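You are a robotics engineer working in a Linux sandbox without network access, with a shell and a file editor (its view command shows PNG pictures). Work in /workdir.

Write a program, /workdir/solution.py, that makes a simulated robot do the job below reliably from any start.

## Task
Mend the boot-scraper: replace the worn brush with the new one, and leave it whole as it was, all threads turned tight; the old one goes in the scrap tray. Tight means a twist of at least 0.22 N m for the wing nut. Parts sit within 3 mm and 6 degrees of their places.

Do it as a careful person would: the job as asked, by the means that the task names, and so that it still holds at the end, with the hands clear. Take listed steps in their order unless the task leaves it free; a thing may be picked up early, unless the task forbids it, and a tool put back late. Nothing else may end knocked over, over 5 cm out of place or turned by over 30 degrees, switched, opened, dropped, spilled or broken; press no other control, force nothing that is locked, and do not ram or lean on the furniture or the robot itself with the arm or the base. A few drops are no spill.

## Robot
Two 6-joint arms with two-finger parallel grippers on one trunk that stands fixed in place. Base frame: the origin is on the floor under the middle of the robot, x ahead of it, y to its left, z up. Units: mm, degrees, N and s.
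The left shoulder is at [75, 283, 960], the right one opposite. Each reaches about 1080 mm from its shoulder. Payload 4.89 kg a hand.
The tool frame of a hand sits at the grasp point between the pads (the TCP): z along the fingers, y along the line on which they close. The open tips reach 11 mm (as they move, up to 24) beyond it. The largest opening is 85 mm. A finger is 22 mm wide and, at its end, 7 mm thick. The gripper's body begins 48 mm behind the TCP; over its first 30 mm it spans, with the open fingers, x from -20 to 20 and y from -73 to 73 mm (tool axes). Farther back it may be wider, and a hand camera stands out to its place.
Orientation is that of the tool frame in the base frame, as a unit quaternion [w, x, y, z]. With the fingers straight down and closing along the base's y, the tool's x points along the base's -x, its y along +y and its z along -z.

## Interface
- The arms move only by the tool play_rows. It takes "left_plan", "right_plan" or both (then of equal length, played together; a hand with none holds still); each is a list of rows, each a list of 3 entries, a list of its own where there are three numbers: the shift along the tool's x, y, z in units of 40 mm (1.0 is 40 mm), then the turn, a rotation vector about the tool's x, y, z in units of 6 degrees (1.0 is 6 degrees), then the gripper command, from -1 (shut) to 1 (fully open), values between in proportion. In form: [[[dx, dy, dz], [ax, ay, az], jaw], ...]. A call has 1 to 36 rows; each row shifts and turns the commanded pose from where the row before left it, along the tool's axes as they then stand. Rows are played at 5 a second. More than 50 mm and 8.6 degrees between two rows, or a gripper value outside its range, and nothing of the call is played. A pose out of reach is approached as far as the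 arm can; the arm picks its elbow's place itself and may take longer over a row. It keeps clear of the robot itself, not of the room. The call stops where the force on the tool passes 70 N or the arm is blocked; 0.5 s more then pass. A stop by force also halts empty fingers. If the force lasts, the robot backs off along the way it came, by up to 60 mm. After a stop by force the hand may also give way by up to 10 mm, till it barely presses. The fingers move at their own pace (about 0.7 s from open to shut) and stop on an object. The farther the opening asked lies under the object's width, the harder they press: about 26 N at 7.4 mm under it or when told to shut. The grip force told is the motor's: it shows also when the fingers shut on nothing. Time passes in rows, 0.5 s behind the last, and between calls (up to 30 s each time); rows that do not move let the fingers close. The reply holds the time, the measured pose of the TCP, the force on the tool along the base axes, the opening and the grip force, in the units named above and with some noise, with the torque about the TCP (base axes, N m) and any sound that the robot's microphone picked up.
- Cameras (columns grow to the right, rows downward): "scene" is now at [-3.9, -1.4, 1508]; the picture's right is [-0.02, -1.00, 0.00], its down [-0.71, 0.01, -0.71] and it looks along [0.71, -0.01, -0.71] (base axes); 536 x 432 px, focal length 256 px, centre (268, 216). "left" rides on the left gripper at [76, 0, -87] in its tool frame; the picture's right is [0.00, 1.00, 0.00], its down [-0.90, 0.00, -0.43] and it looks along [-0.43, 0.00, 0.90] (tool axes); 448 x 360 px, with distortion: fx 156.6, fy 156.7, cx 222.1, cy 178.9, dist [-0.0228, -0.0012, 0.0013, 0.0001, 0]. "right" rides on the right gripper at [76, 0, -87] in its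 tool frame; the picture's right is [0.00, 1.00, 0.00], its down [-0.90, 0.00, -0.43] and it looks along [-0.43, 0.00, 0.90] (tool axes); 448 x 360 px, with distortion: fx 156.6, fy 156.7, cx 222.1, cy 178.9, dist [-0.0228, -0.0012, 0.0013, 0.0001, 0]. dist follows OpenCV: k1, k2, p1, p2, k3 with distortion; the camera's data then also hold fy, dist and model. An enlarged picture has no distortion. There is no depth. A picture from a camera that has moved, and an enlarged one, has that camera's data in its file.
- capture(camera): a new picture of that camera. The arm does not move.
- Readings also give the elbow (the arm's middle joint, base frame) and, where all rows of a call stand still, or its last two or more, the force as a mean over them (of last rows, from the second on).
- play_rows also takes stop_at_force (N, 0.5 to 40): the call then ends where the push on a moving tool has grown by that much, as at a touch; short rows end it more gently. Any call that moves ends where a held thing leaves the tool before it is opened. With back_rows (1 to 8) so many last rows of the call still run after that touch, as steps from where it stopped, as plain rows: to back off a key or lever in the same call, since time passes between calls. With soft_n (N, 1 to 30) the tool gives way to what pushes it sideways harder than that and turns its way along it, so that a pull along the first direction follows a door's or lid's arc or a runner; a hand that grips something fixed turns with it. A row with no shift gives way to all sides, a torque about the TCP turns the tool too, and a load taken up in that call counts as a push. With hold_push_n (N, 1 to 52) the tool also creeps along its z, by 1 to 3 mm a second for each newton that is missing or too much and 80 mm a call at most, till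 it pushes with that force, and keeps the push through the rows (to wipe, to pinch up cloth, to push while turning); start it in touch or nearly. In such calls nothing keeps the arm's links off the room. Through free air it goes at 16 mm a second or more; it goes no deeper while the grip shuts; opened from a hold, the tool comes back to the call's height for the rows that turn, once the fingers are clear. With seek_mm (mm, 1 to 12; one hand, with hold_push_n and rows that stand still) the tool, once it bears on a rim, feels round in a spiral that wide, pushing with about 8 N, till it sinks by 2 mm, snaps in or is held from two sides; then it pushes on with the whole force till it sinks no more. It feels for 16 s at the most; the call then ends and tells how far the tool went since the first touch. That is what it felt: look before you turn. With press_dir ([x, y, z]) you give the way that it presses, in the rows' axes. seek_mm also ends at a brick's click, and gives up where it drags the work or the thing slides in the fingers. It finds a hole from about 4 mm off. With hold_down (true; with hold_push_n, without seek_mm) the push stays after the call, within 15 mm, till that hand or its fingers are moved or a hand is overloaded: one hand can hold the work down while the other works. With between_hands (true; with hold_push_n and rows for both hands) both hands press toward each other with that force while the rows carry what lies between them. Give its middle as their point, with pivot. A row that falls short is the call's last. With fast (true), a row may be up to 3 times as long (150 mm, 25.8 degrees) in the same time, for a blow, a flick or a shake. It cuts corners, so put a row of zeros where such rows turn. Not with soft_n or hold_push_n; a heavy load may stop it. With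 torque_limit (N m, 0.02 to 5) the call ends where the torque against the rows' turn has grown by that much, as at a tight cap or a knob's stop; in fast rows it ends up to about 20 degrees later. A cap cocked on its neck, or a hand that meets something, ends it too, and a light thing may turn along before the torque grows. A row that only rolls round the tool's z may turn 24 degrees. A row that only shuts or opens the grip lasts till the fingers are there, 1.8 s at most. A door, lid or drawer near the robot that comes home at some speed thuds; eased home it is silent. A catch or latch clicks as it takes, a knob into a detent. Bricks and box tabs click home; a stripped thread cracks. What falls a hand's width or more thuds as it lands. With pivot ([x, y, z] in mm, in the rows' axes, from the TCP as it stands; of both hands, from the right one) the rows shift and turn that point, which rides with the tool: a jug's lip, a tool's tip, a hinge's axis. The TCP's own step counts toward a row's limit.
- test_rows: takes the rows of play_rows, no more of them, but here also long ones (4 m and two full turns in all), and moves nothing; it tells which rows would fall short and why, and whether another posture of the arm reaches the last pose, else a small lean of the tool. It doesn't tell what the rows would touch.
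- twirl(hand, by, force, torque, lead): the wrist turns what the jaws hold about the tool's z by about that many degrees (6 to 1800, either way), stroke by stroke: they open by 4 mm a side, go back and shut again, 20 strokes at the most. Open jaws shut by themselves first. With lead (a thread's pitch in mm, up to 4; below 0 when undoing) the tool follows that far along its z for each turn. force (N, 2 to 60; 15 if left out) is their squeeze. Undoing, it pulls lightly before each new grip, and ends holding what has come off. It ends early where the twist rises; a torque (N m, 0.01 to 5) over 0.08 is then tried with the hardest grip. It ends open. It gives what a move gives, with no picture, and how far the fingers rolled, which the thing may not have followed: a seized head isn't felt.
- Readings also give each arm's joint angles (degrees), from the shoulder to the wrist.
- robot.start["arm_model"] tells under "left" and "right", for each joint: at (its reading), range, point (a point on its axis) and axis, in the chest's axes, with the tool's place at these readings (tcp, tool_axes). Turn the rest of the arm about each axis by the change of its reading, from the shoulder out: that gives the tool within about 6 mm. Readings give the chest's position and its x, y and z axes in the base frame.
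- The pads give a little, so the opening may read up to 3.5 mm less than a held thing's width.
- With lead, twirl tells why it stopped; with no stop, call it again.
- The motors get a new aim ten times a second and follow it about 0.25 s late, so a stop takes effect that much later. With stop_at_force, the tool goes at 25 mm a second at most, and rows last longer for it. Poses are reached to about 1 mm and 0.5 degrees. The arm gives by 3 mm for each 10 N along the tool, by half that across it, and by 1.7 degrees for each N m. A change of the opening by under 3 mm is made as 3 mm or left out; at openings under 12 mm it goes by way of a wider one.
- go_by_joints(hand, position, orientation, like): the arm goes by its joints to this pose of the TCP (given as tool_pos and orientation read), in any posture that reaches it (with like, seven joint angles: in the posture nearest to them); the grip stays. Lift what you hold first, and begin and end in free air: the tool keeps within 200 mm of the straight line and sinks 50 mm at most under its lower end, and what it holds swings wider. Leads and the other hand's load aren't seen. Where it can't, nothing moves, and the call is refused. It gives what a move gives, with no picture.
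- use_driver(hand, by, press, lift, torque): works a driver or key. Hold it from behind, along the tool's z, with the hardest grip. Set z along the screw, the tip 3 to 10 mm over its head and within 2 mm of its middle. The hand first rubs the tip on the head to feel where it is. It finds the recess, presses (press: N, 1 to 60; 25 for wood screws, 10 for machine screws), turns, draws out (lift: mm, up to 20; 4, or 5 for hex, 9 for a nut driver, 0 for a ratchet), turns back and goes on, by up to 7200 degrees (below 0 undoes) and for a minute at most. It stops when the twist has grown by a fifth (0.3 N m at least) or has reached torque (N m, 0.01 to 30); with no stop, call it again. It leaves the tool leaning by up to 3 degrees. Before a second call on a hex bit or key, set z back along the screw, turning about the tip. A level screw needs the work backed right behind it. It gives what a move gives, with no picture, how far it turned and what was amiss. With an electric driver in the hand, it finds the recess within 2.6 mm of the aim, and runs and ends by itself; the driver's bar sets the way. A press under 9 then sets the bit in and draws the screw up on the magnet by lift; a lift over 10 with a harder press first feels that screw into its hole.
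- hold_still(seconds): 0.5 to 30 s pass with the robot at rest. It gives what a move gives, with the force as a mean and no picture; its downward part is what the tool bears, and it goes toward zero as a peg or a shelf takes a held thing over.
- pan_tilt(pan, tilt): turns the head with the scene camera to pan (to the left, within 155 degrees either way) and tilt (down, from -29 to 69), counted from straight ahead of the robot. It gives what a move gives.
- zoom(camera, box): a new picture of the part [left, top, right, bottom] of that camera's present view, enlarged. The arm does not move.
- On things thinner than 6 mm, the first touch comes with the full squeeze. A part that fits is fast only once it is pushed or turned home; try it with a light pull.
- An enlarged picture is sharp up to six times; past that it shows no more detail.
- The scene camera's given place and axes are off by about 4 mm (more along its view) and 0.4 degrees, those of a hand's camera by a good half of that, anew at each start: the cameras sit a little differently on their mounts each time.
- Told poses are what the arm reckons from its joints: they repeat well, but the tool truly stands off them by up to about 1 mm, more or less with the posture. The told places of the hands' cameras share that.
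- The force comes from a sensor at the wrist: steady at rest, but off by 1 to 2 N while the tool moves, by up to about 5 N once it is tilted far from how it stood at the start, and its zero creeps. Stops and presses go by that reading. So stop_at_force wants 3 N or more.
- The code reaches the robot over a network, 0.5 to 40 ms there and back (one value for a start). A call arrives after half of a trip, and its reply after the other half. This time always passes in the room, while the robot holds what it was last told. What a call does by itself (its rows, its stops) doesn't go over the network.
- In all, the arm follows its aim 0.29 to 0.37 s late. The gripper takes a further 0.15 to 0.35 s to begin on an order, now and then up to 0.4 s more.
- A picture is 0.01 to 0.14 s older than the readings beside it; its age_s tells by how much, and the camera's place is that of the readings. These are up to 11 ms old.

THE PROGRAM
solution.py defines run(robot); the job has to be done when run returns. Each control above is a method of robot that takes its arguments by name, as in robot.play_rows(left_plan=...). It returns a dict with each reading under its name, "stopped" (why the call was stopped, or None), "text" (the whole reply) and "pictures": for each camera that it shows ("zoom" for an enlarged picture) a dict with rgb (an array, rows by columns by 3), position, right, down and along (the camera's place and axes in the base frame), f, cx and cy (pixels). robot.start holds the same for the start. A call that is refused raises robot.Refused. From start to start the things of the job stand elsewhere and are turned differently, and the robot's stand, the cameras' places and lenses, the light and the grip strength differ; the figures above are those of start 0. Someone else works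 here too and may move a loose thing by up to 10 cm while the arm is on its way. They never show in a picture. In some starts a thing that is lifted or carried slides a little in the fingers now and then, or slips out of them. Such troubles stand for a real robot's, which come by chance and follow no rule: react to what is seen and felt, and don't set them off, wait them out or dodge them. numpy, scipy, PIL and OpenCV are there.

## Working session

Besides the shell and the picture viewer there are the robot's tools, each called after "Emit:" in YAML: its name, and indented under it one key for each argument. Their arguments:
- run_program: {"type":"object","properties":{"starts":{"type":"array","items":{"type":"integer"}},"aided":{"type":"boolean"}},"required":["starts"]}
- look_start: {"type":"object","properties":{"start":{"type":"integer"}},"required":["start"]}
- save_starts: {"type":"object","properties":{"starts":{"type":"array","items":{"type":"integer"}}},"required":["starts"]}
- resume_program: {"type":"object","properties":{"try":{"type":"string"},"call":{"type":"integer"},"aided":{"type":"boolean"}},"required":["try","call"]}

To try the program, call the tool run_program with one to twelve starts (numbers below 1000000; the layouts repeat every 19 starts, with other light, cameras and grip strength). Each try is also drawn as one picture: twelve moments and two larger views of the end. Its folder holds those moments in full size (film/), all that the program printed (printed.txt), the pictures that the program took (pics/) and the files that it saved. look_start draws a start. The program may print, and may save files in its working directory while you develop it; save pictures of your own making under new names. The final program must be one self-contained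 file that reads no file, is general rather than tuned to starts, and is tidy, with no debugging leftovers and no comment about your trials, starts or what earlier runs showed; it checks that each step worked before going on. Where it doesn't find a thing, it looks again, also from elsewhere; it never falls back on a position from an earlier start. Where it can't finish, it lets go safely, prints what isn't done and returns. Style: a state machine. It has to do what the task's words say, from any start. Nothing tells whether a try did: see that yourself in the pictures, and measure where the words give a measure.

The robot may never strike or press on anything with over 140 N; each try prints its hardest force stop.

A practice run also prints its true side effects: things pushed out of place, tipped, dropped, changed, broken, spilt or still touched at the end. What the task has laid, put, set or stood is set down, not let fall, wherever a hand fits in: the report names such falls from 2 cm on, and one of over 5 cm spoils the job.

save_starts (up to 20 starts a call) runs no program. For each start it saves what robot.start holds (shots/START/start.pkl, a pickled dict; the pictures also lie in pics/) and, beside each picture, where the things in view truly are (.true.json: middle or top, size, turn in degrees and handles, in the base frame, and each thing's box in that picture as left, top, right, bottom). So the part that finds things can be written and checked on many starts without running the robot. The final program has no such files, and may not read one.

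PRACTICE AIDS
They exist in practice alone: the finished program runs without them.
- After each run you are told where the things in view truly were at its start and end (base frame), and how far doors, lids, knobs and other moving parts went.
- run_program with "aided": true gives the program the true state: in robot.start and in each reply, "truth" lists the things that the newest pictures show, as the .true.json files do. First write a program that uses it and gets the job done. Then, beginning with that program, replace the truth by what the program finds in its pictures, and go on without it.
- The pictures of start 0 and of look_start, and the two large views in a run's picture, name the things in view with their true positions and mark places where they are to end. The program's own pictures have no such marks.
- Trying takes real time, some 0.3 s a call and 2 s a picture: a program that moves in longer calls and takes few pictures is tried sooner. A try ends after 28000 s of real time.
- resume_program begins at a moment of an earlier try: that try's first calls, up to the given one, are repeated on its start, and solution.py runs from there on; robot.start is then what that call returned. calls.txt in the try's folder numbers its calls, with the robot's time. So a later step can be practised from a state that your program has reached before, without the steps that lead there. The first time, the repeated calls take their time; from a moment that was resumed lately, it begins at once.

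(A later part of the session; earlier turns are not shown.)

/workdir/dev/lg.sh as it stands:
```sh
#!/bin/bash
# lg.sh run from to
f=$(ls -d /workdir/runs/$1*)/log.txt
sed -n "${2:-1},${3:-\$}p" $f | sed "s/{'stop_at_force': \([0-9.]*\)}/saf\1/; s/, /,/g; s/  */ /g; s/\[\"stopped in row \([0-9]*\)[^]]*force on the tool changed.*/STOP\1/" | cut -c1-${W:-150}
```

```bash
cd /workdir && for s in 4 6; do echo == $s; grep -n 'left the fingers' runs/017_start$s/log.txt | grep -v recover | cut -d: -f1 | while read n; do W=260 dev/lg.sh 017_start$s $((n-4)) $((n+16)) | grep -v 'FIT tufts' | sed 's/T\[[^]]*\] //'; echo; done; done
```

```text
== 4
FIT pic229 block q0.71 [685.22 108.23 114.82] yaw -90.2 tilt 0.2 | T side brush [685.0,96.0] z115.0 y-90.0 t0
 #230 t393.5 l n5 p[547.7,79.5,914.2] y-90.2 l0.4 F[0.3,-0.3,-1.7] w54.0 
FIT pic231 block q0.65 [548.19 78.73 114.4 ] yaw -90.2 tilt 0.4 | T side brush [547.0,67.0] z114.0 y-90.0 t0
 #232 t397.1 l n14 saf6 p[548.1,79.7,844.2] y-90.2 l0.4 F[-0.1,-0.4,-0.5] w36.8 ['stopped in row 14 (left hand): the held thing left the tool; the commanded pose is now the measured one']
lay_down: the left side brush left the fingers
STATE recover call 232 t397.1 left side brush>bench cpu 10
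FIT pic233 block q0.25 [548.79 85.06 47.22] yaw -90.2 tilt 2.7 
FIT pic233 block q0.25 [548.37 71.14 56.68] yaw -90.2 tilt 2.2 
 #234 t400.9 l n15 saf15 p[547.6,79.8,915.0] y-90.2 l0.4 F[0.2,0.2,-0.8] w0.0 
recover: the left side brush left the fingers
STATE recover call 234 t400.9 left side brush>bench cpu 10
 #235 t402.6 l n1 p[547.6,79.8,915.1] y-90.2 l0.4 F[0.3,0.1,-0.8] w70.0 
 #236 t403.5 l n1 saf15 p[547.7,79.8,915.1] y-90.2 l0.4 F[0.0,-0.1,-1.0] w70.0 
STATE choose call 236 t403.5 left side brush>bench cpu 10
STATE pick_up call 236 t403.5 worn brush>tray cpu 10
 #237 t406.5 l n12 p[690.4,305.1,990.5] y-0.2 l0.2 F[0.1,-0.4,-0.5] w70.0 
COL pic238 tray q0.50 [705.73 303.23 0. ] yaw 0.0 tilt 0.0 | T scrap tray [705.0,300.0] z0.0 y0.0 t0
 #239 t407.8 l n1 p[705.5,302.6,971.4] y-0.2 l0.1 F[0.5,-0.4,-0.8] w70.0 
FIT pic240 tray q0.55 [707.26 303.89 0. ] yaw 0.3 tilt 0.0 | T scrap tray [705.0,300.0] z0.0 y0.0 t0
 #241 t409.1 l n1 p[706.5,303.1,971.1] y-0.2 l0.1 F[-0.5,-0.2,-0.3] w84.8 
 #242 t412.2 l n12 p[626.5,141.4,890.4] y89.8 l0.4 F[0.3,0.0,-0.4] w84.8 

== 6
 #224 t384.9 l n1 p[785.5,3.9,828.1] y-90.0 l0.1 F[0.2,-0.1,0.2] w54.0 
 #225 t388.0 l n12 saf10 p[785.6,4.3,873.4] y-89.6 l0.2 F[0.0,0.1,-2.3] w54.0 
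FIT pic226 block q0.73 [785.69 4.44 75.19] yaw -89.6 tilt 0.3 | T side brush [786.0,-7.0] z75.0 y-90.0 t0
 #227 t390.4 l n10 saf10 p[785.5,4.6,913.1] y-89.6 l0.2 F[0.0,0.0,-1.0] w38.4 ['stopped in row 10 (left hand): the held thing left the tool; the commanded pose is now the measured one']
pick_up: the left side brush left the fingers
STATE recover call 227 t390.4 left side brush>bench cpu 10
FIT pic228 block q0.23 [785.5 3.11 116.43] yaw -89.6 tilt 1.1 
FIT pic228 block q0.27 [785.34 4.75 103.95] yaw -89.6 tilt 1.5 
 #229 t392.1 l n1 saf15 p[785.5,4.6,913.1] y-89.6 l0.2 F[-0.1,0.0,-0.9] w0.0 
recover: the left side brush left the fingers
STATE recover call 229 t392.1 left side brush>bench cpu 10
 #230 t393.8 l n1 p[785.5,4.5,913.1] y-89.6 l0.2 F[-0.3,0.3,-0.9] w70.4 
 #231 t394.6 l n1 saf15 p[785.5,4.6,913.1] y-89.6 l0.2 F[0.0,0.0,-1.0] w70.4 
STATE choose call 231 t394.6 left side brush>bench cpu 10
STATE pick_up call 231 t394.6 worn brush>tray cpu 10
 #232 t397.7 l n12 p[800.5,210.3,989.6] y0.2 l0.4 F[0.1,-0.1,-0.5] w70.4 
COL pic233 tray q0.50 [798.23 201.23 0. ] yaw 0.0 tilt 0.0 | T scrap tray [805.0,200.0] z0.0 y0.0 t0
 #234 t398.9 l n1 p[797.9,201.3,969.7] y0.0 l0.1 F[0.1,0.8,0.2] w70.4 
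FIT pic235 tray q0.53 [808. 202.41 0. ] yaw 0.0 tilt 0.0 | T scrap tray [805.0,200.0] z0.0 y0.0 t0
 #236 t399.8 l n1 p[807.8,202.0,969.6] y0.0 l0.3 F[-0.8,0.1,-0.2] w70.4 
FIT pic237 tray q0.52 [807.89 199.49 -0. ] yaw 0.1 tilt 0.0 | T scrap tray [805.0,200.0] z0.0 y0.0 t0

 #280 t461.2 r n10 saf10 p[809.4,-440.3,765.3] y16.7 l0.3 F[-0.3,0.3,-0.1] w66.4 
 #281 t463.1 r n1 p[809.3,-440.2,765.3] y16.7 l0.3 F[-3.0,1.5,4.5] w54.0 
FIT pic282 straw q0.96 [ 810.33 -439.97 0.01] yaw 16.8 tilt 0.2 | T new brush [811.0,-440.0] z0.0 y-164.0 t0
 #283 t464.7 r n5 p[808.9,-440.2,879.4] y16.7 l0.1 F[-0.3,0.1,-0.9] w40.7 ['stopped in row 5 (right hand): the held thing left the tool; the commanded pose is now the measured one']
pick_up: the new brush left the fingers
STATE recover call 283 t464.7 new brush>seat cpu 12
FIT pic284 straw q0.08 [ 812.11 -439.38 112.14] yaw 16.8 tilt 2.1 
FIT pic284 straw q0.18 [ 823.71 -435.85 104.05] yaw 16.8 tilt 19.8 
 #285 t465.6 r n1 saf15 p[808.8,-440.4,880.4] y16.7 l0.1 F[-0.4,-0.2,-0.7] w0.0 
recover: the new brush left the fingers
STATE recover call 285 t465.6 new brush>seat cpu 12
 #286 t467.3 r n1 p[808.8,-440.4,880.5] y16.7 l0.1 F[-0.3,0.0,-0.7] w66.8 
 #287 t468.4 r n2 saf15 p[809.0,-440.4,890.6] y16.7 l0.1 F[0.0,0.7,-0.7] w66.8 
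STATE choose call 287 t468.4 new brush>seat cpu 12
STATE pick_up call 287 t468.4 new brush>seat cpu 12
 #288 t469.6 r n1 p[808.9,-440.4,890.7] y16.7 l0.1 F[-0.1,0.8,-0.8] w85.3 
 #289 t470.9 r n3 p[808.8,-440.3,989.1] y0.1 l0.1 F[0.1,0.4,-0.6] w85.3 
COL pic290 straw q0.72 [ 810.92 -431.28 0. ] yaw 16.0 tilt 0.0 | T new brush [811.0,-432.0] z0.0 y-166.0 t0
 #291 t472.6 r n3 p[811.2,-431.2,894.6] y16.0 l0.1 F[-0.1,0.2,-0.6] w85.3 
FIT pic292 straw q0.95 [ 809.84 -433. -0. ] yaw 14.4 tilt 0.0 | T new brush [811.0,-432.0] z0.0 y-166.0 t0
 #293 t473.6 r n1 p[809.8,-433.1,895.0] y14.5 l0.3 F[-0.1,0.7,-0.2] w85.3 
```

```bash
cd /workdir && n=$(grep -n 'STATE pick_up.*new brush' runs/017_start3/log.txt | head -1 | cut -d: -f1); W=330 dev/lg.sh 017_start3 $n $((n+14)) | sed 's/T\[[^]]*\] //; s/F\[[^]]*\] //'; grep -h COL runs/017_start*/log.txt | awk '{n=$3; q=$4; sub("q","",q); a[n]=a[n]" "q} END{for(k in a) print k, a[k]}' | cut -c1-400; for k in stud nut block tray straw worn tufts; do echo -n "$k: "; grep -h "^FIT.* $k q" runs/017_start[1245]/log.txt | grep -o ' q[0-9.]*' | tr -d ' q' | sort -n | awk '{a[NR]=$1} END{print NR, a[1],a[2],a[3],a[4],a[5],a[6], "med",a[int(NR/2)]}'; done
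```

```text
STATE pick_up call 278 t461.2 new brush>seat cpu 12
 #279 t462.5 r n1 p[479.8,-372.4,1080.2] y0.1 l0.2 w85.3 
 #280 t465.7 r n12 p[885.3,-193.4,990.6] y0.1 l0.2 w85.3 
COL pic281 straw q0.74 [ 883.62 -199.88 0. ] yaw 176.0 tilt 0.0 | T new brush [883.0,-198.0] z0.0 y177.0 t0
 #282 t467.4 r n3 p[865.6,-203.6,896.0] y-3.8 l14.9 w85.3 
FIT pic283 straw q0.95 [ 884.08 -199.6 -0. ] yaw 177.0 tilt 0.0 | T new brush [883.0,-198.0] z0.0 y177.0 t0
 #284 t468.3 r n1 p[873.1,-201.8,895.0] y-3.4 l14.7 w85.3 ['right hand out of reach,approached as far as the arm can: row 1 (row 1: joint 3 at its end (1 is at the shoulder); short by 11.0 ']
pick_up: the right hand did not get to its goal
STATE recover call 284 t468.3 new brush>seat cpu 12
 #285 t469.6 r n1 p[872.8,-201.9,895.1] y-3.4 l14.7 w66.4 
 #286 t470.4 r n1 saf15 p[872.2,-203.0,894.8] y-3.8 l14.9 w66.4 
STATE choose call 286 t470.4 new brush>seat cpu 12
STATE pick_up call 286 t470.4 new brush>seat cpu 12
 #287 t471.7 r n1 p[871.9,-202.1,894.7] y-3.7 l14.4 w85.3 
 #288 t472.5 r n1 p[863.4,-205.3,895.1] y-3.2 l14.9 w85.3 
scraper  0.86 0.85 0.78 0.87 0.85 0.79 0.82 0.84 0.79 0.86 0.83 0.77 0.83 0.83 0.80 0.86 0.81 0.77
straw  0.54 0.75 0.65 0.67 0.71 0.74 0.76 0.72 0.64 0.76 0.71 0.73 0.72
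block  0.79 0.46 0.44 0.39 0.44 0.47 0.43 0.39 0.46 0.47 0.43 0.38 0.46 0.48 0.43 0.39 0.45 0.47 0.43 0.38 0.44 0.48 0.43 0.38
nut  0.71
tray  0.72 0.60 0.75 0.49 0.67 0.61 0.71 0.50 0.72 0.57 0.73 0.50
stud: 40 0.50 0.51 0.54 0.55 0.57 0.58 med 0.65
nut: 81 0.03 0.58 0.59 0.59 0.61 0.62 med 0.73
block: 192 0.25 0.25 0.25 0.26 0.32 0.35 med 0.67
tray: 8 0.53 0.55 0.69 0.69 0.76 0.84 med 0.69
straw: 101 0.60 0.60 0.63 0.63 0.64 0.64 med 0.88
worn: 80 0.62 0.63 0.63 0.64 0.64 0.65 med 0.81
tufts: 110 0.33 0.34 0.48 0.50 0.50 0.51 med 0.84
```

```bash
cd /workdir && ls && ls src dev runs | head -120 && wc -l src/*.py
```

```text
dev
pics
runs
shots
solution.py
src
start0
dev:
build.py
common.py
ed.py
exp1.py
lg.sh
lib0.py
mont.py
showfit.py
src_v1
t1.py
t2.py
t3.py
t4.py
t5.py
t6.py
tail.py
vis.py
x1.py
x2.py
x3.py

runs:
002_start0
003_start0
004_start0
005_start0
006_start0
007_start0
008_start0
009_start0
010_start0
011_start0
012_start0
013_start0
014_start0
015_start0
016_start0
017_start1
017_start2
017_start3
017_start4
017_start5
017_start6

src:
a_geom.py
b_models.py
c_view.py
d_colour.py
e_arm.py
f_things.py
g_sight.py
h_job.py
   98 src/a_geom.py
  177 src/b_models.py
  199 src/c_view.py
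   76 src/d_colour.py
  193 src/e_arm.py
   53 src/f_things.py
  221 src/g_sight.py
  419 src/h_job.py
 1436 total
```

```bash
cd /workdir && cat src/a_geom.py src/b_models.py src/c_view.py
```

```text
"""Mends a boot-scraper: the worn brush is exchanged for the new one.

Units are mm, degrees, N and N m. Poses are 4 x 4 matrices along the axes of the robot's base,
with heights counted from the top of the bench.
"""
import itertools
from dataclasses import dataclass

import cv2
import numpy as np
from scipy import ndimage
from scipy.spatial import ConvexHull
from scipy.spatial.transform import Rotation

BENCH_HEIGHT = 740.0        # nominal; each hand measures it by touch
PLATE_TOP = 12.0
BOARD_THICKNESS = 18.0
BLOCK_HEIGHT = 70.0
BLOCK_TOP = PLATE_TOP + BOARD_THICKNESS + BLOCK_HEIGHT
STUD_TOP = 106.5
STUD_SHOULDER = 96.2        # where the thread gives way to the thicker shank
STUD_OFFSET = 105.0
THREAD_PITCH = 1.25
TRAY_FLOOR = 4.0


class Trouble(Exception):
    """A step did not go as it was meant to."""


# ---------------------------------------------------------------- poses

DOWN = np.diag([-1.0, 1.0, -1.0, 1.0])


def pose(position=(0, 0, 0), turn=(0, 0, 0)):
    """A pose from a position and a rotation vector."""
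    matrix = np.eye(4)
    matrix[:3, :3] = cv2.Rodrigues(np.radians(np.asarray(turn, float)))[0]
    matrix[:3, 3] = position
    return matrix


def upright(position, yaw):
    return pose(position, (0, 0, yaw))


def hand_pose(height, yaw=0.0, lean=0.0):
    """The tool over a thing's origin, fingers down. A positive lean lifts the hand's camera."""
    return upright((0, 0, height), yaw) @ pose(turn=(0, lean, 0)) @ DOWN


def nudge(delta):
    return pose(delta[:3], delta[3:6])


def inverse(matrix):
    return np.linalg.inv(matrix)


def apply(matrix, points):
    return np.asarray(points, float) @ matrix[:3, :3].T + matrix[:3, 3]


def shifted(matrix, x=0.0, y=0.0, z=0.0):
    """The pose moved along the base's axes."""
    return pose((x, y, z)) @ matrix


def at_height(matrix, height):
    return shifted(matrix, z=height - matrix[2, 3])


def turn_of(matrix):
    return np.degrees(Rotation.from_matrix(matrix[:3, :3]).as_rotvec())


def yaw_of(matrix):
    return np.degrees(np.arctan2(matrix[1, 0] - matrix[0, 1], matrix[0, 0] + matrix[1, 1]))


def tilt_of(matrix):
    return np.degrees(np.arccos(np.clip(matrix[2, 2], -1, 1)))


def wrap(angle, period=360.0):
    return (angle + period / 2) % period - period / 2


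def distance(a, b):
    """The level distance between two poses."""
    return float(np.hypot(*(a[:2, 3] - b[:2, 3])))


def angle_between(a, b):
    return float(np.linalg.norm(turn_of(inverse(a) @ b)))


# ---------------------------------------------------------------- shapes of the things

class Shape:
    """Convex solids, with samples on their edges and on their coloured faces.

    An edge sample is a point, a tangent and, where it shows only as an outline, the surface's normal.
    """

    def __init__(self, spacing):
        self.spacing = spacing
        self.solids = []
        self.corners = np.zeros((0, 3))
        self.edges = np.zeros((0, 9))
        self.patches = []

    def solid(self, corners):
        self.solids.append(np.unique(ConvexHull(corners).equations.round(6), axis=0))
        self.corners = np.vstack([self.corners, corners])

    def line(self, a, b, normal=(0, 0, 0)):
        a, b = np.asarray(a, float), np.asarray(b, float)
        length = np.linalg.norm(b - a)
        count = max(1, int(length / self.spacing))
        points = a + np.outer((np.arange(count) + 0.5) / count, b - a)
        rest = np.tile(np.concatenate([(b - a) / length, normal]), (count, 1))
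        self.edges = np.vstack([self.edges, np.hstack([points, rest])])

    def circle(self, centre, radius):
        points = centre + radius * SPOKES
        self.edges = np.vstack([self.edges, np.hstack([points, np.cross([0, 0, 1], SPOKES), 0 * SPOKES])])
        return points

    def barrel(self, radius, z0, z1):
        for spoke in SPOKES:
            self.line(radius * spoke + (0, 0, z0), radius * spoke + (0, 0, z1), spoke)

    def prism(self, outline, y0, y1, edged=True):
        """An outline in x and z, drawn out along y."""
        near, far = ([(x, y, z) for x, z in outline] for y in (y0, y1))
        self.solid(np.array(near + far, float))
        for i in range(len(outline) if edged else 0):
            self.line(near[i - 1], near[i])
            self.line(far[i - 1], far[i])
            self.line(near[i], far[i])

    def box(self, x, y, z, edged=True):
        self.prism([(x[0], z[0]), (x[1], z[0]), (x[1], z[1]), (x[0], z[1])], *y, edged)

    def rim(self, x, y, z, rounding):
        """The straight parts of a level rectangle with rounded corners."""
        for side in (0, 1):
            self.line((x[side], y[0] + rounding, z), (x[side], y[1] - rounding, z))
            self.line((x[0] + rounding, y[side], z), (x[1] - rounding, y[side], z))

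    def patch(self, colour, x, y, z, hollow=None):
        """A level rectangle of one colour, or a band of width `hollow` along its border."""
        grid = np.array(list(itertools.product(
            *(np.linspace(lo, hi, int((hi - lo) / self.spacing) + 2) for lo, hi in (x, y)), [z])))
        if hollow:
            inside = np.minimum(grid[:, :2] - (x[0], y[0]), (x[1], y[1]) - grid[:, :2]).min(1)
            grid = grid[inside <= hollow]
        self.patches.append((colour, grid))


SPOKES = np.array([(np.cos(angle), np.sin(angle), 0.0) for angle in np.radians(np.arange(0, 360, 15))])


def nut_shape():
    """The wings lie along x."""
    shape = Shape(1.2)
    shape.solid(np.vstack([shape.circle((0, 0, 0), 8.0), shape.circle((0, 0, 9.4), 8.0),
                           shape.circle((0, 0, 10.2), 7.3)]))
    shape.circle((0, 0, 10.2), 4.3)
    shape.barrel(8.0, 0, 9.4)
    wing = [(6, 0), (19.6, 10.5), (20, 19.4), (17.2, 22), (12, 22), (6.1, 10.2)]
    for sign in (1, -1):
        shape.prism([(sign * x, z) for x, z in wing], -2.05, 2.05)
        shape.patch("brass", sorted((sign * 10, sign * 18)), (-1, 1), 16)
        shape.patch("bench", sorted((sign * 14, sign * 26)), (-14, 14), 0, hollow=2)
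    shape.patch("brass", (-5, 5), (-6, 6), 8, hollow=2)
    shape.patch("bench", (-32, 32), (-24, 24), 0, hollow=4)
    return shape


def block_shape():
    """A side brush; its bristles point along x."""
    shape = Shape(3.0)
    shape.box((-20, 20), (-27, 27), (0, BLOCK_HEIGHT))
    shape.box((20, 43), (-24, 24), (27, 66), edged=False)
    shape.circle((0, 0, BLOCK_HEIGHT), 5.0)
    shape.patch("wood", (-17, 17), (-24, 24), BLOCK_HEIGHT, hollow=10)
    shape.patch("red", (24, 39), (-21, 21), 62)
    shape.patch("bench", (-36, 58), (-43, 43), 0, hollow=10)
    return shape


def brush_shape(board, bristles):
    """It lies along x."""
    shape = Shape(4.0)
    shape.box((-125, 125), (-27, 27), (0, BOARD_THICKNESS))
    shape.box((-78, 78), (-27, 27), (BOARD_THICKNESS, 42), edged=False)
    for sign in (1, -1):
        shape.circle((sign * STUD_OFFSET, 0, BOARD_THICKNESS), 5.0)
        shape.patch(board, sorted((sign * 84, sign * 122)), (-24, 24), BOARD_THICKNESS)
    shape.patch(bristles, (-72, 72), (-22, 22), 36)
    shape.patch("bench", (-143, 143), (-45, 45), 0, hollow=13)
    return shape


def scraper_shape():
    """The studs stand on y, and the blade runs along them at negative x."""
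    shape = Shape(5.0)
    shape.box((-86, 59), (-145, 145), (0, PLATE_TOP), edged=False)
    shape.box((-57, -54), (-125, 125), (PLATE_TOP, 60), edged=False)
    shape.box((-27, 27), (-130, 130), (PLATE_TOP, 56), edged=False)
    for sign in (1, -1):
        shape.box((-27, 27), sorted((sign * 62, sign * 125)), (56, BLOCK_TOP), edged=False)
    shape.rim((-86, 59), (-145, 145), PLATE_TOP / 2, 25)
    shape.patch("dark", (-83, 56), (-142, 142), PLATE_TOP, hollow=14)
    shape.patch("bench", (-104, 77), (-163, 163), 0, hollow=14)
    return shape


def tray_shape():
    """It lies along x."""
    shape = Shape(5.0)
    shape.box((-150, 150), (-55, 55), (0, 30), edged=False)
    shape.rim((-150, 150), (-55, 55), 30, 15)
    shape.patch("brown", (-146, 146), (-51, 51), 30, hollow=18)
    shape.patch("bench", (-168, 168), (-73, 73), 0, hollow=14)
    return shape


def stud_shape():
    """The threaded tip; the origin is on its top."""
    shape = Shape(1.0)
    shape.solid(np.vstack([shape.circle((0, 0, 0), 3.0), shape.circle((0, 0, -1), 4.0), 4.0 * SPOKES - (0, 0, 7)]))
    shape.barrel(4.0, -6, -1)
    return shape


def gripper_solids(opening):
    """What hides things from the hand's camera, in the tool's axes."""
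    shape, half = Shape(1.0), opening / 2
    tip = fingertip_reach(opening)
    for sign in (1, -1):
        shape.box((-12, 12), sorted((sign * (half + 0.3), sign * (half + 9))), (tip - 39, tip + 1), edged=False)
        link = [(half + 2, tip - 26), (half + 20, tip - 26), (half + 33, tip - 50), (60, -85), (5, -85)]
        shape.solid(np.array([(x, sign * y, z) for y, z in link for x in (-21, 21)], float))
    shape.box((-36, 36), (-45, 45), (-140, -66), edged=False)
    return shape.solids


def fingertip_reach(opening):
    """How far the fingertips stand beyond the tool's origin."""
    return float(np.interp(opening, (0, 16, 32, 54, 70, 85), (24, 24, 23.2, 19.7, 16, 11)))


def hidden(points, eye, solids):
    """Which points have one of the solids between them and the eye."""
    covered = np.zeros(len(points), bool)
    for planes in solids:
        start = points @ planes[:, :3].T + planes[:, 3] + 0.12
        rate = (eye - points) @ planes[:, :3].T
        rate[np.abs(rate) < 1e-9] = 1e-9
        crossing = -start / rate
        enter = np.where(rate < 0, crossing, 0).max(1).clip(0)
        leave = np.where(rate > 0, crossing, 1).min(1).clip(None, 1)
        covered |= enter < leave
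    return covered


def placed(solids, at):
    """The solids' planes, carried to a pose."""
    return [planes @ inverse(at) for planes in solids]


# ---------------------------------------------------------------- pictures

class View:
    """A picture with its camera. `mount` corrects the camera's told pose, in the camera's axes."""

    def __init__(self, picture, bench, mount=None, blockers=()):
        self.rgb = np.asarray(picture["rgb"], np.float32)
        self.told = np.eye(4)
        axes = np.array([picture["right"], picture["down"], picture["along"]], float).T
        self.told[:3, :3] = Rotation.from_matrix(axes).as_matrix()
        self.told[:3, 3] = np.subtract(picture["position"], (0, 0, bench))
        self.mount = np.zeros(6) if mount is None else mount
        self.focal = np.array([picture["f"], picture.get("fy") or picture["f"]], float)
        self.centre = np.array([picture["cx"], picture["cy"]], float) - 0.5
        self.dist = picture.get("dist")
        self.size = np.array(self.rgb.shape[1::-1])
        self.blockers = list(blockers)
        self.smooth = cv2.GaussianBlur(np.sqrt(self.rgb + 8), (0, 0), 0.8)

    def camera(self, mount=None):
        return self.told @ nudge(self.mount if mount is None else mount)

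    def eye(self):
        return self.camera()[:3, 3]

    def pixels(self, points, mount=None):
        local = apply(inverse(self.camera(mount)), points)
        flat = local[..., :2] / np.maximum(local[..., 2:], 1.0)
        if self.dist is not None:
            k1, k2, p1, p2, k3 = self.dist
            x, y = flat[..., 0].clip(-2.5, 2.5), flat[..., 1].clip(-2.5, 2.5)
            r2 = np.minimum(x * x + y * y, 6.0)
            gain = 1 + r2 * (k1 + r2 * (k2 + r2 * k3))
            flat = np.stack([x * gain + 2 * p1 * x * y + p2 * (r2 + 2 * x * x),
                             y * gain + 2 * p2 * x * y + p1 * (r2 + 2 * y * y)], -1)
        return flat * self.focal + self.centre

    def sees(self, points, margin=4):
        """Which points lie in the picture and behind none of the blockers."""
        pixels = self.pixels(points)
        inside = ((pixels > margin) & (pixels < self.size - 1 - margin)).all(-1)
        return inside & ~hidden(points, self.eye(), self.blockers)

    def scale(self, point):
        """Pixels per mm at a point."""
        return self.focal[0] / max(apply(inverse(self.camera()), point)[2], 1.0)

    def box_round(self, points, margin):
        """The zoom box that shows the points with a margin (mm) round them."""
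        pixels = self.pixels(points).clip(0, self.size)
        low, high = pixels.min(0), pixels.max(0)
        span = high - low + 2 * margin * self.scale(np.mean(points, axis=0))
        half = self.size * np.clip((span / self.size).max(), 1 / 6, 1) / 2
        middle = np.clip((low + high) / 2, half, self.size - half)
        return [int(round(value)) for value in (*(middle - half), *(middle + half))]


def sample(image, pixels, border=cv2.BORDER_REPLICATE):
    """The image's values at an array of pixels."""
    flat = pixels.reshape(-1, 2).astype(np.float32)
    padded = np.vstack([flat, np.zeros((-len(flat) % 512, 2), np.float32)]).reshape(-1, 512, 2)
    values = cv2.remap(image, padded, None, cv2.INTER_LINEAR, borderMode=border)
    return values.reshape(-1, *image.shape[2:])[:len(flat)].reshape(pixels.shape[:-1] + image.shape[2:])


# ---------------------------------------------------------------- measuring by edges

def visible_edges(shape, at, view):
    """The shape's edge samples that the view shows, with their normals in the picture."""
    points, tangents, surfaces = shape.edges[:, :3], shape.edges[:, 3:6], shape.edges[:, 6:]
    eye = apply(inverse(at), view.eye())
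    across = np.cross(eye - points, tangents)
    outline = np.abs((across * surfaces).sum(1)) > 0.99 * np.linalg.norm(across, axis=1)
    along = view.pixels(apply(at, points + 0.1 * tangents)) - view.pixels(apply(at, points))
    length = np.linalg.norm(along, axis=1)
    keep = (outline | ~surfaces.any(1)) & (length > 0.03 * view.scale(at[:3, 3]))
    keep &= ~hidden(points, eye, shape.solids) & view.sees(apply(at, points))
    along = along[keep] / length[keep, None]
    return points[keep], np.stack([-along[:, 1], along[:, 0]], 1)


def nearest_edges(view, pixels, normals, reach):
    """For each pixel the offset of the likeliest edge along its normal, and how clear that is (0 to 1)."""
    offsets = np.arange(-np.ceil(reach) - 1, np.ceil(reach) + 1.01, 0.5)
    tangents = np.stack([normals[:, 1], -normals[:, 0]], 1)
    line = pixels[:, None] + offsets[:, None] * normals[:, None]
    colours = sum(sample(view.smooth, line + side * tangents[:, None]) for side in (-1.2, 0, 1.2)) / 3
    contrast = np.linalg.norm(colours[:, 2:] - colours[:, :-2], axis=2)
    offsets, left, middle, right = offsets[2:-2], contrast[:, :-2], contrast[:, 1:-1], contrast[:, 2:]
    clearness = (middle ** 2 / (middle ** 2 + 0.5 ** 2)) * ((middle >= left) & (middle > right))
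    merit = clearness * np.sqrt(middle) * np.exp(-1.5 * (offsets / reach) ** 2)
    pick = np.arange(len(pixels)), merit.argmax(1)
    bend = np.minimum(left[pick] - 2 * middle[pick] + right[pick], -1e-6)
    between = np.clip(0.5 * (left[pick] - right[pick]) / bend, -0.5, 0.5)
    return offsets[pick[1]] + 0.5 * between, clearness[pick]


def fit_edges(shape, start, views, spread, axes=None, reaches=(2.0, 1.2, 0.8, 0.5, 0.4), mount_spread=()):
    """Moves the shape until its edges lie on those in the views.

    `spread` tells how far it may stray from `start` along and about the `axes` (a pose; by default
    the base's axes at the shape); `reaches` are the search widths (mm) of the passes. With
    `mount_spread`, the views' shared mount correction is fitted as well.
    Returns the pose and the share of the edges that were matched.
    """
    axes = pose(start[:3, 3]) if axes is None else axes
    local = inverse(axes) @ start
    spreads = np.concatenate([spread, mount_spread]).clip(1e-4)
    state = np.concatenate([np.zeros(6), views[0].mount])[:len(spreads)]
    matched = 0.0
    for reach in reaches:
        at, found = axes @ nudge(state) @ local, []
        for view in views:
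            points, normals = visible_edges(shape, at, view)
            if len(points) >= 12:
                pixels, width = view.pixels(apply(at, points)), max(reach * view.scale(at[:3, 3]), 1.6)
                offsets, clearness = nearest_edges(view, pixels, normals, width)
                found.append((view, points, normals, pixels + offsets[:, None] * normals, clearness, width))
        if not found:
            return start, 0.0

        def misses(values):
            trial, mount = axes @ nudge(values) @ local, values[6:] if len(mount_spread) else None
            return np.concatenate([((view.pixels(apply(trial, points), mount) - goals) * normals).sum(1) / width
                                   for view, points, normals, goals, _, width in found])

        clearness = np.concatenate([entry[4] for entry in found])
        miss = misses(state)
        slopes = np.stack([(misses(state + 0.01 * unit) - miss) / 0.01 for unit in np.eye(len(state))], 1)
        step = np.zeros(len(state))
        for cut in (1.0, 0.7, 0.5, 0.4, 0.3, 0.3):
            weights = clearness / (1 + ((miss + slopes @ step) / cut) ** 2) ** 2
            step = -np.linalg.solve(slopes.T @ (slopes * weights[:, None]) + np.diag(spreads ** -2.0),
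                                    slopes.T @ (weights * miss) + state / spreads ** 2)
        state += step
        if len(mount_spread):
            views[0].mount[:] = state[6:]
        matched = float(np.mean(clearness * (np.abs(miss + slopes @ step) < 0.6)))
    return axes @ nudge(state) @ local, matched


def search_edges(shape, start, view, ranges, axes=None):
    """The pose with most edge contrast on a grid round `start`; `ranges` are the grid's half widths."""
    axes = pose(start[:3, 3]) if axes is None else axes
    step = max(shape.spacing / 2, max(ranges[:3]) / 18)
    turn_step = np.degrees(1.5 * step / np.linalg.norm(shape.corners, axis=1).max())
    grids = [np.linspace(-half, half, 2 * int(np.ceil(half / size)) + 1)
             for half, size in zip(ranges, [step] * 3 + [turn_step] * 3)]
    shifts = np.array(list(itertools.product(*grids[:3]))) @ axes[:3, :3].T
    turned = [axes @ pose(turn=turn) @ inverse(axes) @ start for turn in itertools.product(*grids[3:])]
    dx, dy = (cv2.Sobel(view.smooth, cv2.CV_32F, *order, scale=0.125) for order in ((1, 0), (0, 1)))
    tensor = np.stack([(dx * dx).sum(2), (dx * dy).sum(2), (dy * dy).sum(2)], 2)
    tensor /= tensor[..., :1] + tensor[..., 2:] + 0.2
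    tensor = cv2.GaussianBlur(tensor, (0, 0), max(0.35 * step * view.scale(start[:3, 3]), 0.5))
    scores = np.zeros((len(turned), len(shifts)))
    for row, at in zip(scores, turned):
        points, normals = visible_edges(shape, at, view)
        if len(points) >= 12:
            every = max(1, len(points) // 90)
            points, (nx, ny) = points[::every], normals[::every].T
            values = sample(tensor, view.pixels(apply(at, points) + shifts[:, None]), cv2.BORDER_CONSTANT)
            across = values[..., 0] * nx * nx + 2 * values[..., 1] * nx * ny + values[..., 2] * ny * ny
            row[:] = (2 * across - values[..., 0] - values[..., 2]).mean(1)
    turn, shift = np.unravel_index(scores.argmax(), scores.shape)
    return shifted(turned[turn], *shifts[shift])


def measure(shape, start, view, ranges, axes=None):
    """Searches for the shape near `start` and fits it; returns the pose and the matched share."""
    best = search_edges(shape, start, view, ranges, axes)
    step = max(shape.spacing / 2, max(ranges[:3]) / 18)
    reaches = [max(share * step, 0.4) for share in (1.4, 1.0, 0.6, 0.4, 0.3)]
    return fit_edges(shape, best, [view], np.minimum(ranges, 3.0), axes, reaches)


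# ---------------------------------------------------------------- measuring by the bristles' pattern

class Tufts:
    """The pattern of a brush's tufts, on the half that the hand's camera sees."""

    def __init__(self, view, at):
        near = np.sign(apply(inverse(at), view.eye())[0])
        self.hole = pose((near * STUD_OFFSET, 0, BOARD_THICKNESS))
        self.grid = np.stack(np.meshgrid(near * np.arange(-10.0, 75), np.arange(-21.0, 22), [41.0]), -1)[:, :, 0]
        self.known = self.pattern(view, at)

    def pattern(self, view, at):
        values = sample(view.smooth, view.pixels(apply(at, self.grid))).sum(-1)
        values -= cv2.GaussianBlur(values, (0, 0), 4)
        return values / np.sqrt(cv2.GaussianBlur(values * values, (0, 0), 4) + 0.1)

    def pitched(self, view, at, reach):
        """The brush tipped about its near hole until the pattern matches, and how well it does."""
        trials = [at @ self.hole @ pose(turn=(0, pitch, 0)) @ inverse(self.hole)
                  for pitch in np.linspace(-reach, reach, 121)]
        scores = [np.mean(self.known * self.pattern(view, trial)) for trial in trials]
        return trials[int(np.argmax(scores))], max(scores)
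```

```bash
cd /workdir && cat src/d_colour.py src/e_arm.py src/f_things.py
```

```text
# ---------------------------------------------------------------- finding by colours

# Log red over green, log blue over green and log brightness, each against the bench: middles, spreads.
COLOURS = {
    "bench": ((0.0, 0.0, -0.1), (0.09, 0.11, 0.45)),
    "wood": ((0.48, -0.26, 0.05), (0.13, 0.14, 0.38)),
    "straw": ((0.54, -0.62, -0.55), (0.13, 0.22, 0.6)),
    "brown": ((0.66, -0.3, -0.85), (0.14, 0.16, 0.35)),
    "red": ((1.05, 0.1, -0.8), (0.25, 0.2, 0.55)),
    "dark": ((0.24, 0.08, -1.25), (0.17, 0.18, 0.55)),
    "white": ((0.2, 0.14, 0.5), (0.13, 0.13, 0.4)),
}
MIXTURES = {"brass": ("wood", "straw", "brown"), "worn": ("dark", "brown")}
UNSEEN = 0.25


class Plan:
    """A view laid out as a map of the bench round a place, with each cell's likely colour."""

    def __init__(self, view, middle, halves, cell):
        self.view, self.cell = view, cell
        lines = [centre + np.arange(-half, half + 1e-6, cell) for centre, half in zip(middle, halves)]
        self.grid = np.stack(np.meshgrid(*lines, [0.0], indexing="ij"), -1)[:, :, 0]
        self.layers = {}
        logs = np.log(cv2.GaussianBlur(view.rgb, (0, 0), max(0.6, 0.3 * cell * view.scale((*middle, 0)))) + 6)
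        tones = np.stack([logs[..., 0] - logs[..., 1], logs[..., 2] - logs[..., 1], logs[..., 1]], -1)
        found = sample(tones, view.pixels(self.grid))[self.seen(0.0)]
        green = found[(found[:, 0] < -0.03) & (found[:, 1] < -0.03) & (found[:, 2] > 3.7)]
        tones -= np.median(green, axis=0) if len(green) > 20 else (-0.2, -0.2, 4.7)
        odds = {name: np.exp(-0.5 * (((tones - mean) / spread) ** 2).sum(-1)).astype(np.float32)
                for name, (mean, spread) in COLOURS.items()}
        total = sum(odds.values()) + 0.004
        self.shares = {name: value / total for name, value in odds.items()}

    def seen(self, height):
        return self.view.sees((self.grid + (0, 0, height)).reshape(-1, 3), 1).reshape(self.grid.shape[:2])

    def layer(self, colour, height):
        """How likely each cell is to show the colour, at a height."""
        if (colour, height) not in self.layers:
            share = sum(self.shares[name] for name in MIXTURES.get(colour, [colour]))
            values = sample(share, self.view.pixels(self.grid + (0, 0, height)))
            self.layers[colour, height] = np.where(self.seen(height), values, UNSEEN).astype(np.float32)
        return self.layers[colour, height]

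    def find(self, shape, yaws, avoid=()):
        """The upright pose at which the shape's patches show their colours best, and how well (0 to 1)."""
        eye = self.view.eye() - self.grid.mean((0, 1))
        reach = int(max(np.linalg.norm(points[:, :2], axis=1).max() for _, points in shape.patches) / self.cell) + 1
        allowed = np.ones(self.grid.shape[:2], bool)
        for other in avoid:
            allowed &= np.linalg.norm(self.grid[..., :2] - other[:2, 3], axis=-1) > 25
        best = (None, 0.0)
        for yaw in yaws:
            turn, logs = upright((0, 0, 0), yaw), []
            for colour, points in shape.patches:
                shown = points[~hidden(points + (0, 0, 0.2), apply(turn.T, eye), shape.solids)]
                shown = points if colour != "bench" and len(shown) < 4 else shown
                if len(shown):
                    kernel = np.zeros((2 * reach + 1, 2 * reach + 1), np.float32)
                    cells = np.rint(apply(turn, shown)[:, :2] / self.cell).astype(int) + reach
                    np.add.at(kernel, tuple(cells.T), 1 / len(shown))
                    mean = cv2.filter2D(self.layer(colour, points[0, 2]), -1, kernel, borderType=cv2.BORDER_CONSTANT)
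                    logs.append(np.log(mean.clip(0.02)))
            scores = np.exp(np.mean(logs, axis=0)) * allowed
            peak = np.unravel_index(scores.argmax(), scores.shape)
            if scores[peak] > best[1]:
                best = (upright(self.grid[peak], yaw), float(scores[peak]))
        return best

    def clearance(self):
        """For each cell how far it is to the nearest thing that is not bare bench."""
        bare = ndimage.median_filter(self.layer("bench", 0.0), 3) > 0.4
        return ndimage.distance_transform_edt(np.pad(bare, 1))[1:-1, 1:-1] * self.cell


# ---------------------------------------------------------------- the arms

OPEN = 85.0
ARM_LENGTH, WRIST_OFFSET, WRIST_LINK, HAND_LENGTH = 817.0, 134.0, 100.0, 242.0
WRIST_TURN = 165.0          # either way from the arm's plane
TRAVEL_HEIGHT = 150.0       # of an empty hand over the scraper


class Arm:
    """One arm with its gripper and camera."""

    def __init__(self, robot, side):
        self.robot, self.side = robot, side
        self.sign = 1 if side == "left" else -1
        self.shoulder = np.add(robot.start["chest position"], robot.start["arm_model"][side]["point"][0])
        self.reading = robot.start
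        self.lead = np.eye(4)
        self.opening = OPEN
        self.bench = BENCH_HEIGHT
        self.mount = np.zeros(6)
        self.calibrated = False
        self.resting = False
        self.held = None
        self.lens = View(robot.start["pictures"][side], self.bench, self.mount)
        self.lens.told = inverse(self.tool) @ self.lens.told

    def read(self, name):
        return np.array(self.reading[f"{self.side}_{name}"], float)

    @property
    def tool(self):
        tool = pose(self.read("tool_pos") - (0, 0, self.bench))
        tool[:3, :3] = Rotation.from_quat(np.roll(self.read("orientation"), -1)).as_matrix()
        return tool

    @property
    def aim(self):
        """The commanded pose. The tool follows it in steps of about a millimetre and half a degree."""
        return self.tool @ self.lead

    @property
    def width(self):
        return float(self.read("grip_width"))

    # reach

    def wrist(self, tool):
        """The wrist as seen from the shoulder, and the bearing of the arm's plane."""
        wrist = apply(tool, (0, 0, -HAND_LENGTH)) + (0, 0, self.bench) - self.shoulder
        aside = np.arcsin(min(WRIST_OFFSET / np.hypot(*wrist[:2]), 1.0))
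        return wrist, np.degrees(np.arctan2(wrist[1], wrist[0]) + self.sign * aside)

    def spare_reach(self, tool):
        wrist, bearing = self.wrist(tool)
        outward, normal, _ = upright((0, 0, 0), bearing)[:3, :3].T
        link = np.cross(tool[:3, 2], normal)
        forearm_end = wrist - WRIST_LINK * link / np.linalg.norm(link)
        return ARM_LENGTH - np.hypot(forearm_end @ outward, forearm_end[2])

    def within_reach(self, tool):
        """The pose, drawn toward the shoulder as far as needed."""
        while self.spare_reach(tool) < 6:
            wrist = self.wrist(tool)[0]
            tool = shifted(tool, *(-3 * wrist[:2] / np.hypot(*wrist[:2])))
        return tool

    def twist(self, tool):
        """How far the hand is turned from the arm's plane."""
        return wrap(yaw_of(tool @ DOWN) - self.wrist(tool)[1])

    # rows

    def row(self, shift=(0, 0, 0), turn=(0, 0, 0)):
        return [[float(mm) / 40 for mm in shift], [float(angle) / 6 for angle in turn], 2 * self.opening / OPEN - 1]

    def way_to(self, goal, step, least=1):
        """Poses along a straight line; the hand turns the way that its wrist allows."""
        ends = []
        for tool in (self.aim, goal):
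            yaw = self.wrist(tool)[1] + self.twist(tool)
            ends.append(np.array([*tool[:3, 3], *turn_of(upright((0, 0, 0), -yaw) @ tool @ DOWN), yaw]))
        change = ends[1] - ends[0]
        needed = max(np.linalg.norm(change[:3]) / step, (np.linalg.norm(change[3:6]) + abs(change[6])) / 8, least)
        return [upright(point[:3], point[6]) @ pose(turn=point[3:6]) @ DOWN
                for point in np.linspace(*ends, int(np.ceil(needed)) + 1)[1:]]

    def rows_along(self, way):
        return [self.row(move[:3, 3], turn_of(move)) for move in (inverse(a) @ b for a, b in zip([self.aim, *way], way))]

    def roll_rows(self, angle, step=22.5, pitch=0.0):
        """Rows that roll the hand; a positive angle drives a right-hand thread in."""
        count = int(np.ceil(abs(angle) / step - 1e-6))
        return [self.row((0, 0, pitch * angle / 360 / count), (0, 0, angle / count)) for _ in range(count)]

    def play(self, rows, pressing=False, **options):
        """Plays rows; tells whether the stop asked for in the options ended them.

        Unless the hand ends `pressing` on something, the aim is known to lie close by the tool.
        """
        self.resting = False
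        for first in range(0, len(rows), 36):
            batch, aim = rows[first:first + 36], self.aim
            try:
                self.reading = self.robot.play_rows(**{f"{self.side}_plan": batch}, **options)
            except self.robot.Refused as refusal:
                raise Trouble(f"a move was refused: {refusal}")
            stopped = self.reading["stopped"]
            for shift, turn, _ in batch:
                aim = aim @ pose(np.multiply(shift, 40), np.multiply(turn, 6))
            self.lead = np.eye(4) if stopped or "hold_push_n" in options else inverse(self.tool) @ aim
            if not pressing:
                self.lead = pose(0.7 * self.lead[:3, 3].clip(-1, 1), 0.7 * turn_of(self.lead).clip(-0.5, 0.5))
            if self.held and (self.width < 6 or "left the tool" in (stopped or "")):
                raise Trouble(f"the {self.held.name} left the fingers")
            if stopped and not options:
                raise Trouble(f"the {self.side} arm was stopped: {stopped}")
            if stopped:
                return True
        return False

    # moves

    def move(self, goal, step=40.0):
        """Moves to the goal through free air."""
        self.play(self.rows_along(self.way_to(goal, step)))
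        if np.linalg.norm(self.tool[:3, 3] - goal[:3, 3]) > 10:
            raise Trouble(f"the {self.side} hand did not get to its goal")

    def feel(self, goal, force, step=1.0):
        """Moves slowly toward the goal; tells whether it met that force on the way."""
        return self.play(self.rows_along(self.way_to(goal, step)), stop_at_force=force)

    def wiggle(self, goal, radius):
        """Creeps to the goal, stepping aside and back in eight directions on the way."""
        way = self.way_to(goal, 1.0, 32)
        asides = radius * SPOKES[9 * (np.arange(len(way)) // 4) % 24] * (np.arange(len(way)) % 4 < 2)[:, None]
        self.play(self.rows_along([shifted(tool, *aside) for tool, aside in zip(way, asides)]), pressing=True)

    def safe_height(self):
        """The height of the tool at which the hand and its load pass over the scraper."""
        if not self.held:
            return TRAVEL_HEIGHT
        lowest = apply(self.tool @ self.held.in_hand, self.held.shape.corners)[:, 2].min()
        return max(self.tool[2, 3] - lowest + STUD_TOP + 8, TRAVEL_HEIGHT - 10)

    def rise(self):
        if self.tool[2, 3] < self.safe_height() - 3:
            self.move(at_height(self.tool, self.safe_height()), 25)

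    def travel(self, goal):
        """Goes to the goal, over the top of the work unless it is close by."""
        if distance(self.tool, goal) > 25 or angle_between(self.tool, goal) > 20:
            self.rise()
            if goal[2, 3] < self.safe_height() - 3:
                self.move(at_height(goal, self.safe_height()))
        self.move(goal, 30 if self.held else 40)

    def grip(self, opening):
        if opening != self.opening:
            self.opening = opening
            self.play([self.row()])

    def shut_on(self, width, name):
        self.grip(0.0)
        if abs(self.width - width) > 4:
            raise Trouble(f"the fingers did not get the {name}")

    def wring(self, angle):
        """Rolls the hand a little further in, and tells the torque with which it is then held back."""
        self.play(self.roll_rows(angle) + [self.row()] * 3, pressing=True)
        return -float(self.read("ft_torque") @ self.tool[:3, 2])

    # camera

    def look(self, points=None, margin=0.0, past_load=True):
        """A picture: the whole view, or enlarged round the points."""
        if points is None:
            picture = self.robot.capture(camera=self.side)["pictures"][self.side]
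        else:
            box = self.lens.box_round(apply(inverse(self.tool), points), margin)
            picture = self.robot.zoom(camera=self.side, box=box)["pictures"]["zoom"]
        blockers = placed(gripper_solids(self.width), self.tool)
        if self.held and past_load:
            blockers += placed(self.held.shape.solids, self.tool @ self.held.in_hand)
        return View(picture, self.bench, self.mount, blockers)

    def aimed_at(self, tool, point, ahead, aside=(0, 0)):
        """The pose shifted so that the camera has the point that far ahead of it, then by `aside`."""
        camera = (tool @ self.lens.camera())[:2, 3]
        backward = tool[:2, 0] / np.hypot(*tool[:2, 0])
        return self.within_reach(shifted(tool, *(point[:2] + ahead * backward + aside[:2] - camera)))


# ---------------------------------------------------------------- the things of the job

@dataclass(frozen=True)
class Kind:
    """How a kind of part is taken."""
    width: float            # between the pads
    opening: float          # of the fingers round it
    grip_height: float      # of the tool over its foot
    grip_yaws: tuple
    hover: float            # of the tool over the grip, for a look
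    press: float            # that tells that it has come down
    leans: tuple            # of the tool, to gain reach
    holes: tuple = ((0, 0, 0),)


NUT = Kind(40.0, 58.0, 25.0, (90, -90), 35.0, 3.0, (0,))
BLOCK = Kind(54.0, 70.0, 58.0, (0,), 70.0, 4.0, (0, -10, 10, -16, 16))
BRUSH = Kind(54.0, 66.0, 25.0, (0, 180), 130.0, 7.0, (0, 10, 15, 20, 25, 30), ((-STUD_OFFSET, 0, 0), (STUD_OFFSET, 0, 0)))
HUB_WIDTH, HUB_OPENING, HUB_GRIP_HEIGHT = 16.0, 52.0, 26.5


class Thing:
    """Something on the bench. `period` is the turn after which it looks the same,
    and `likeness` how well its colours have to match for it to count as found."""

    def __init__(self, name, shape, period, likeness=0.38):
        self.name, self.shape, self.period, self.likeness = name, shape, period, likeness
        self.at = None
        self.measured = False

    def corners(self):
        return apply(self.at, self.shape.corners)


class Part(Thing):
    """A part of the scraper. `seat` is its place in the scraper's axes; `stud` is +1, -1 or 0 for both.

    `where` is one of "seat", "thread", "hand", "bench" and "tray".
    """

    def __init__(self, name, kind, shape, arm, stud, height, where="seat"):
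        super().__init__(name, shape, 360 // len(kind.grip_yaws))
        self.kind, self.arm, self.stud, self.where = kind, arm, stud, where
        self.seat = upright((0, stud * STUD_OFFSET, height), -90 * (stud or 1))
        self.parking = None
        self.in_hand = None
        self.tufts = None

    def feet(self):
        """The heights of the held part's holes, at their lower rims."""
        return apply(self.arm.tool @ self.in_hand, self.kind.holes)[:, 2]
```

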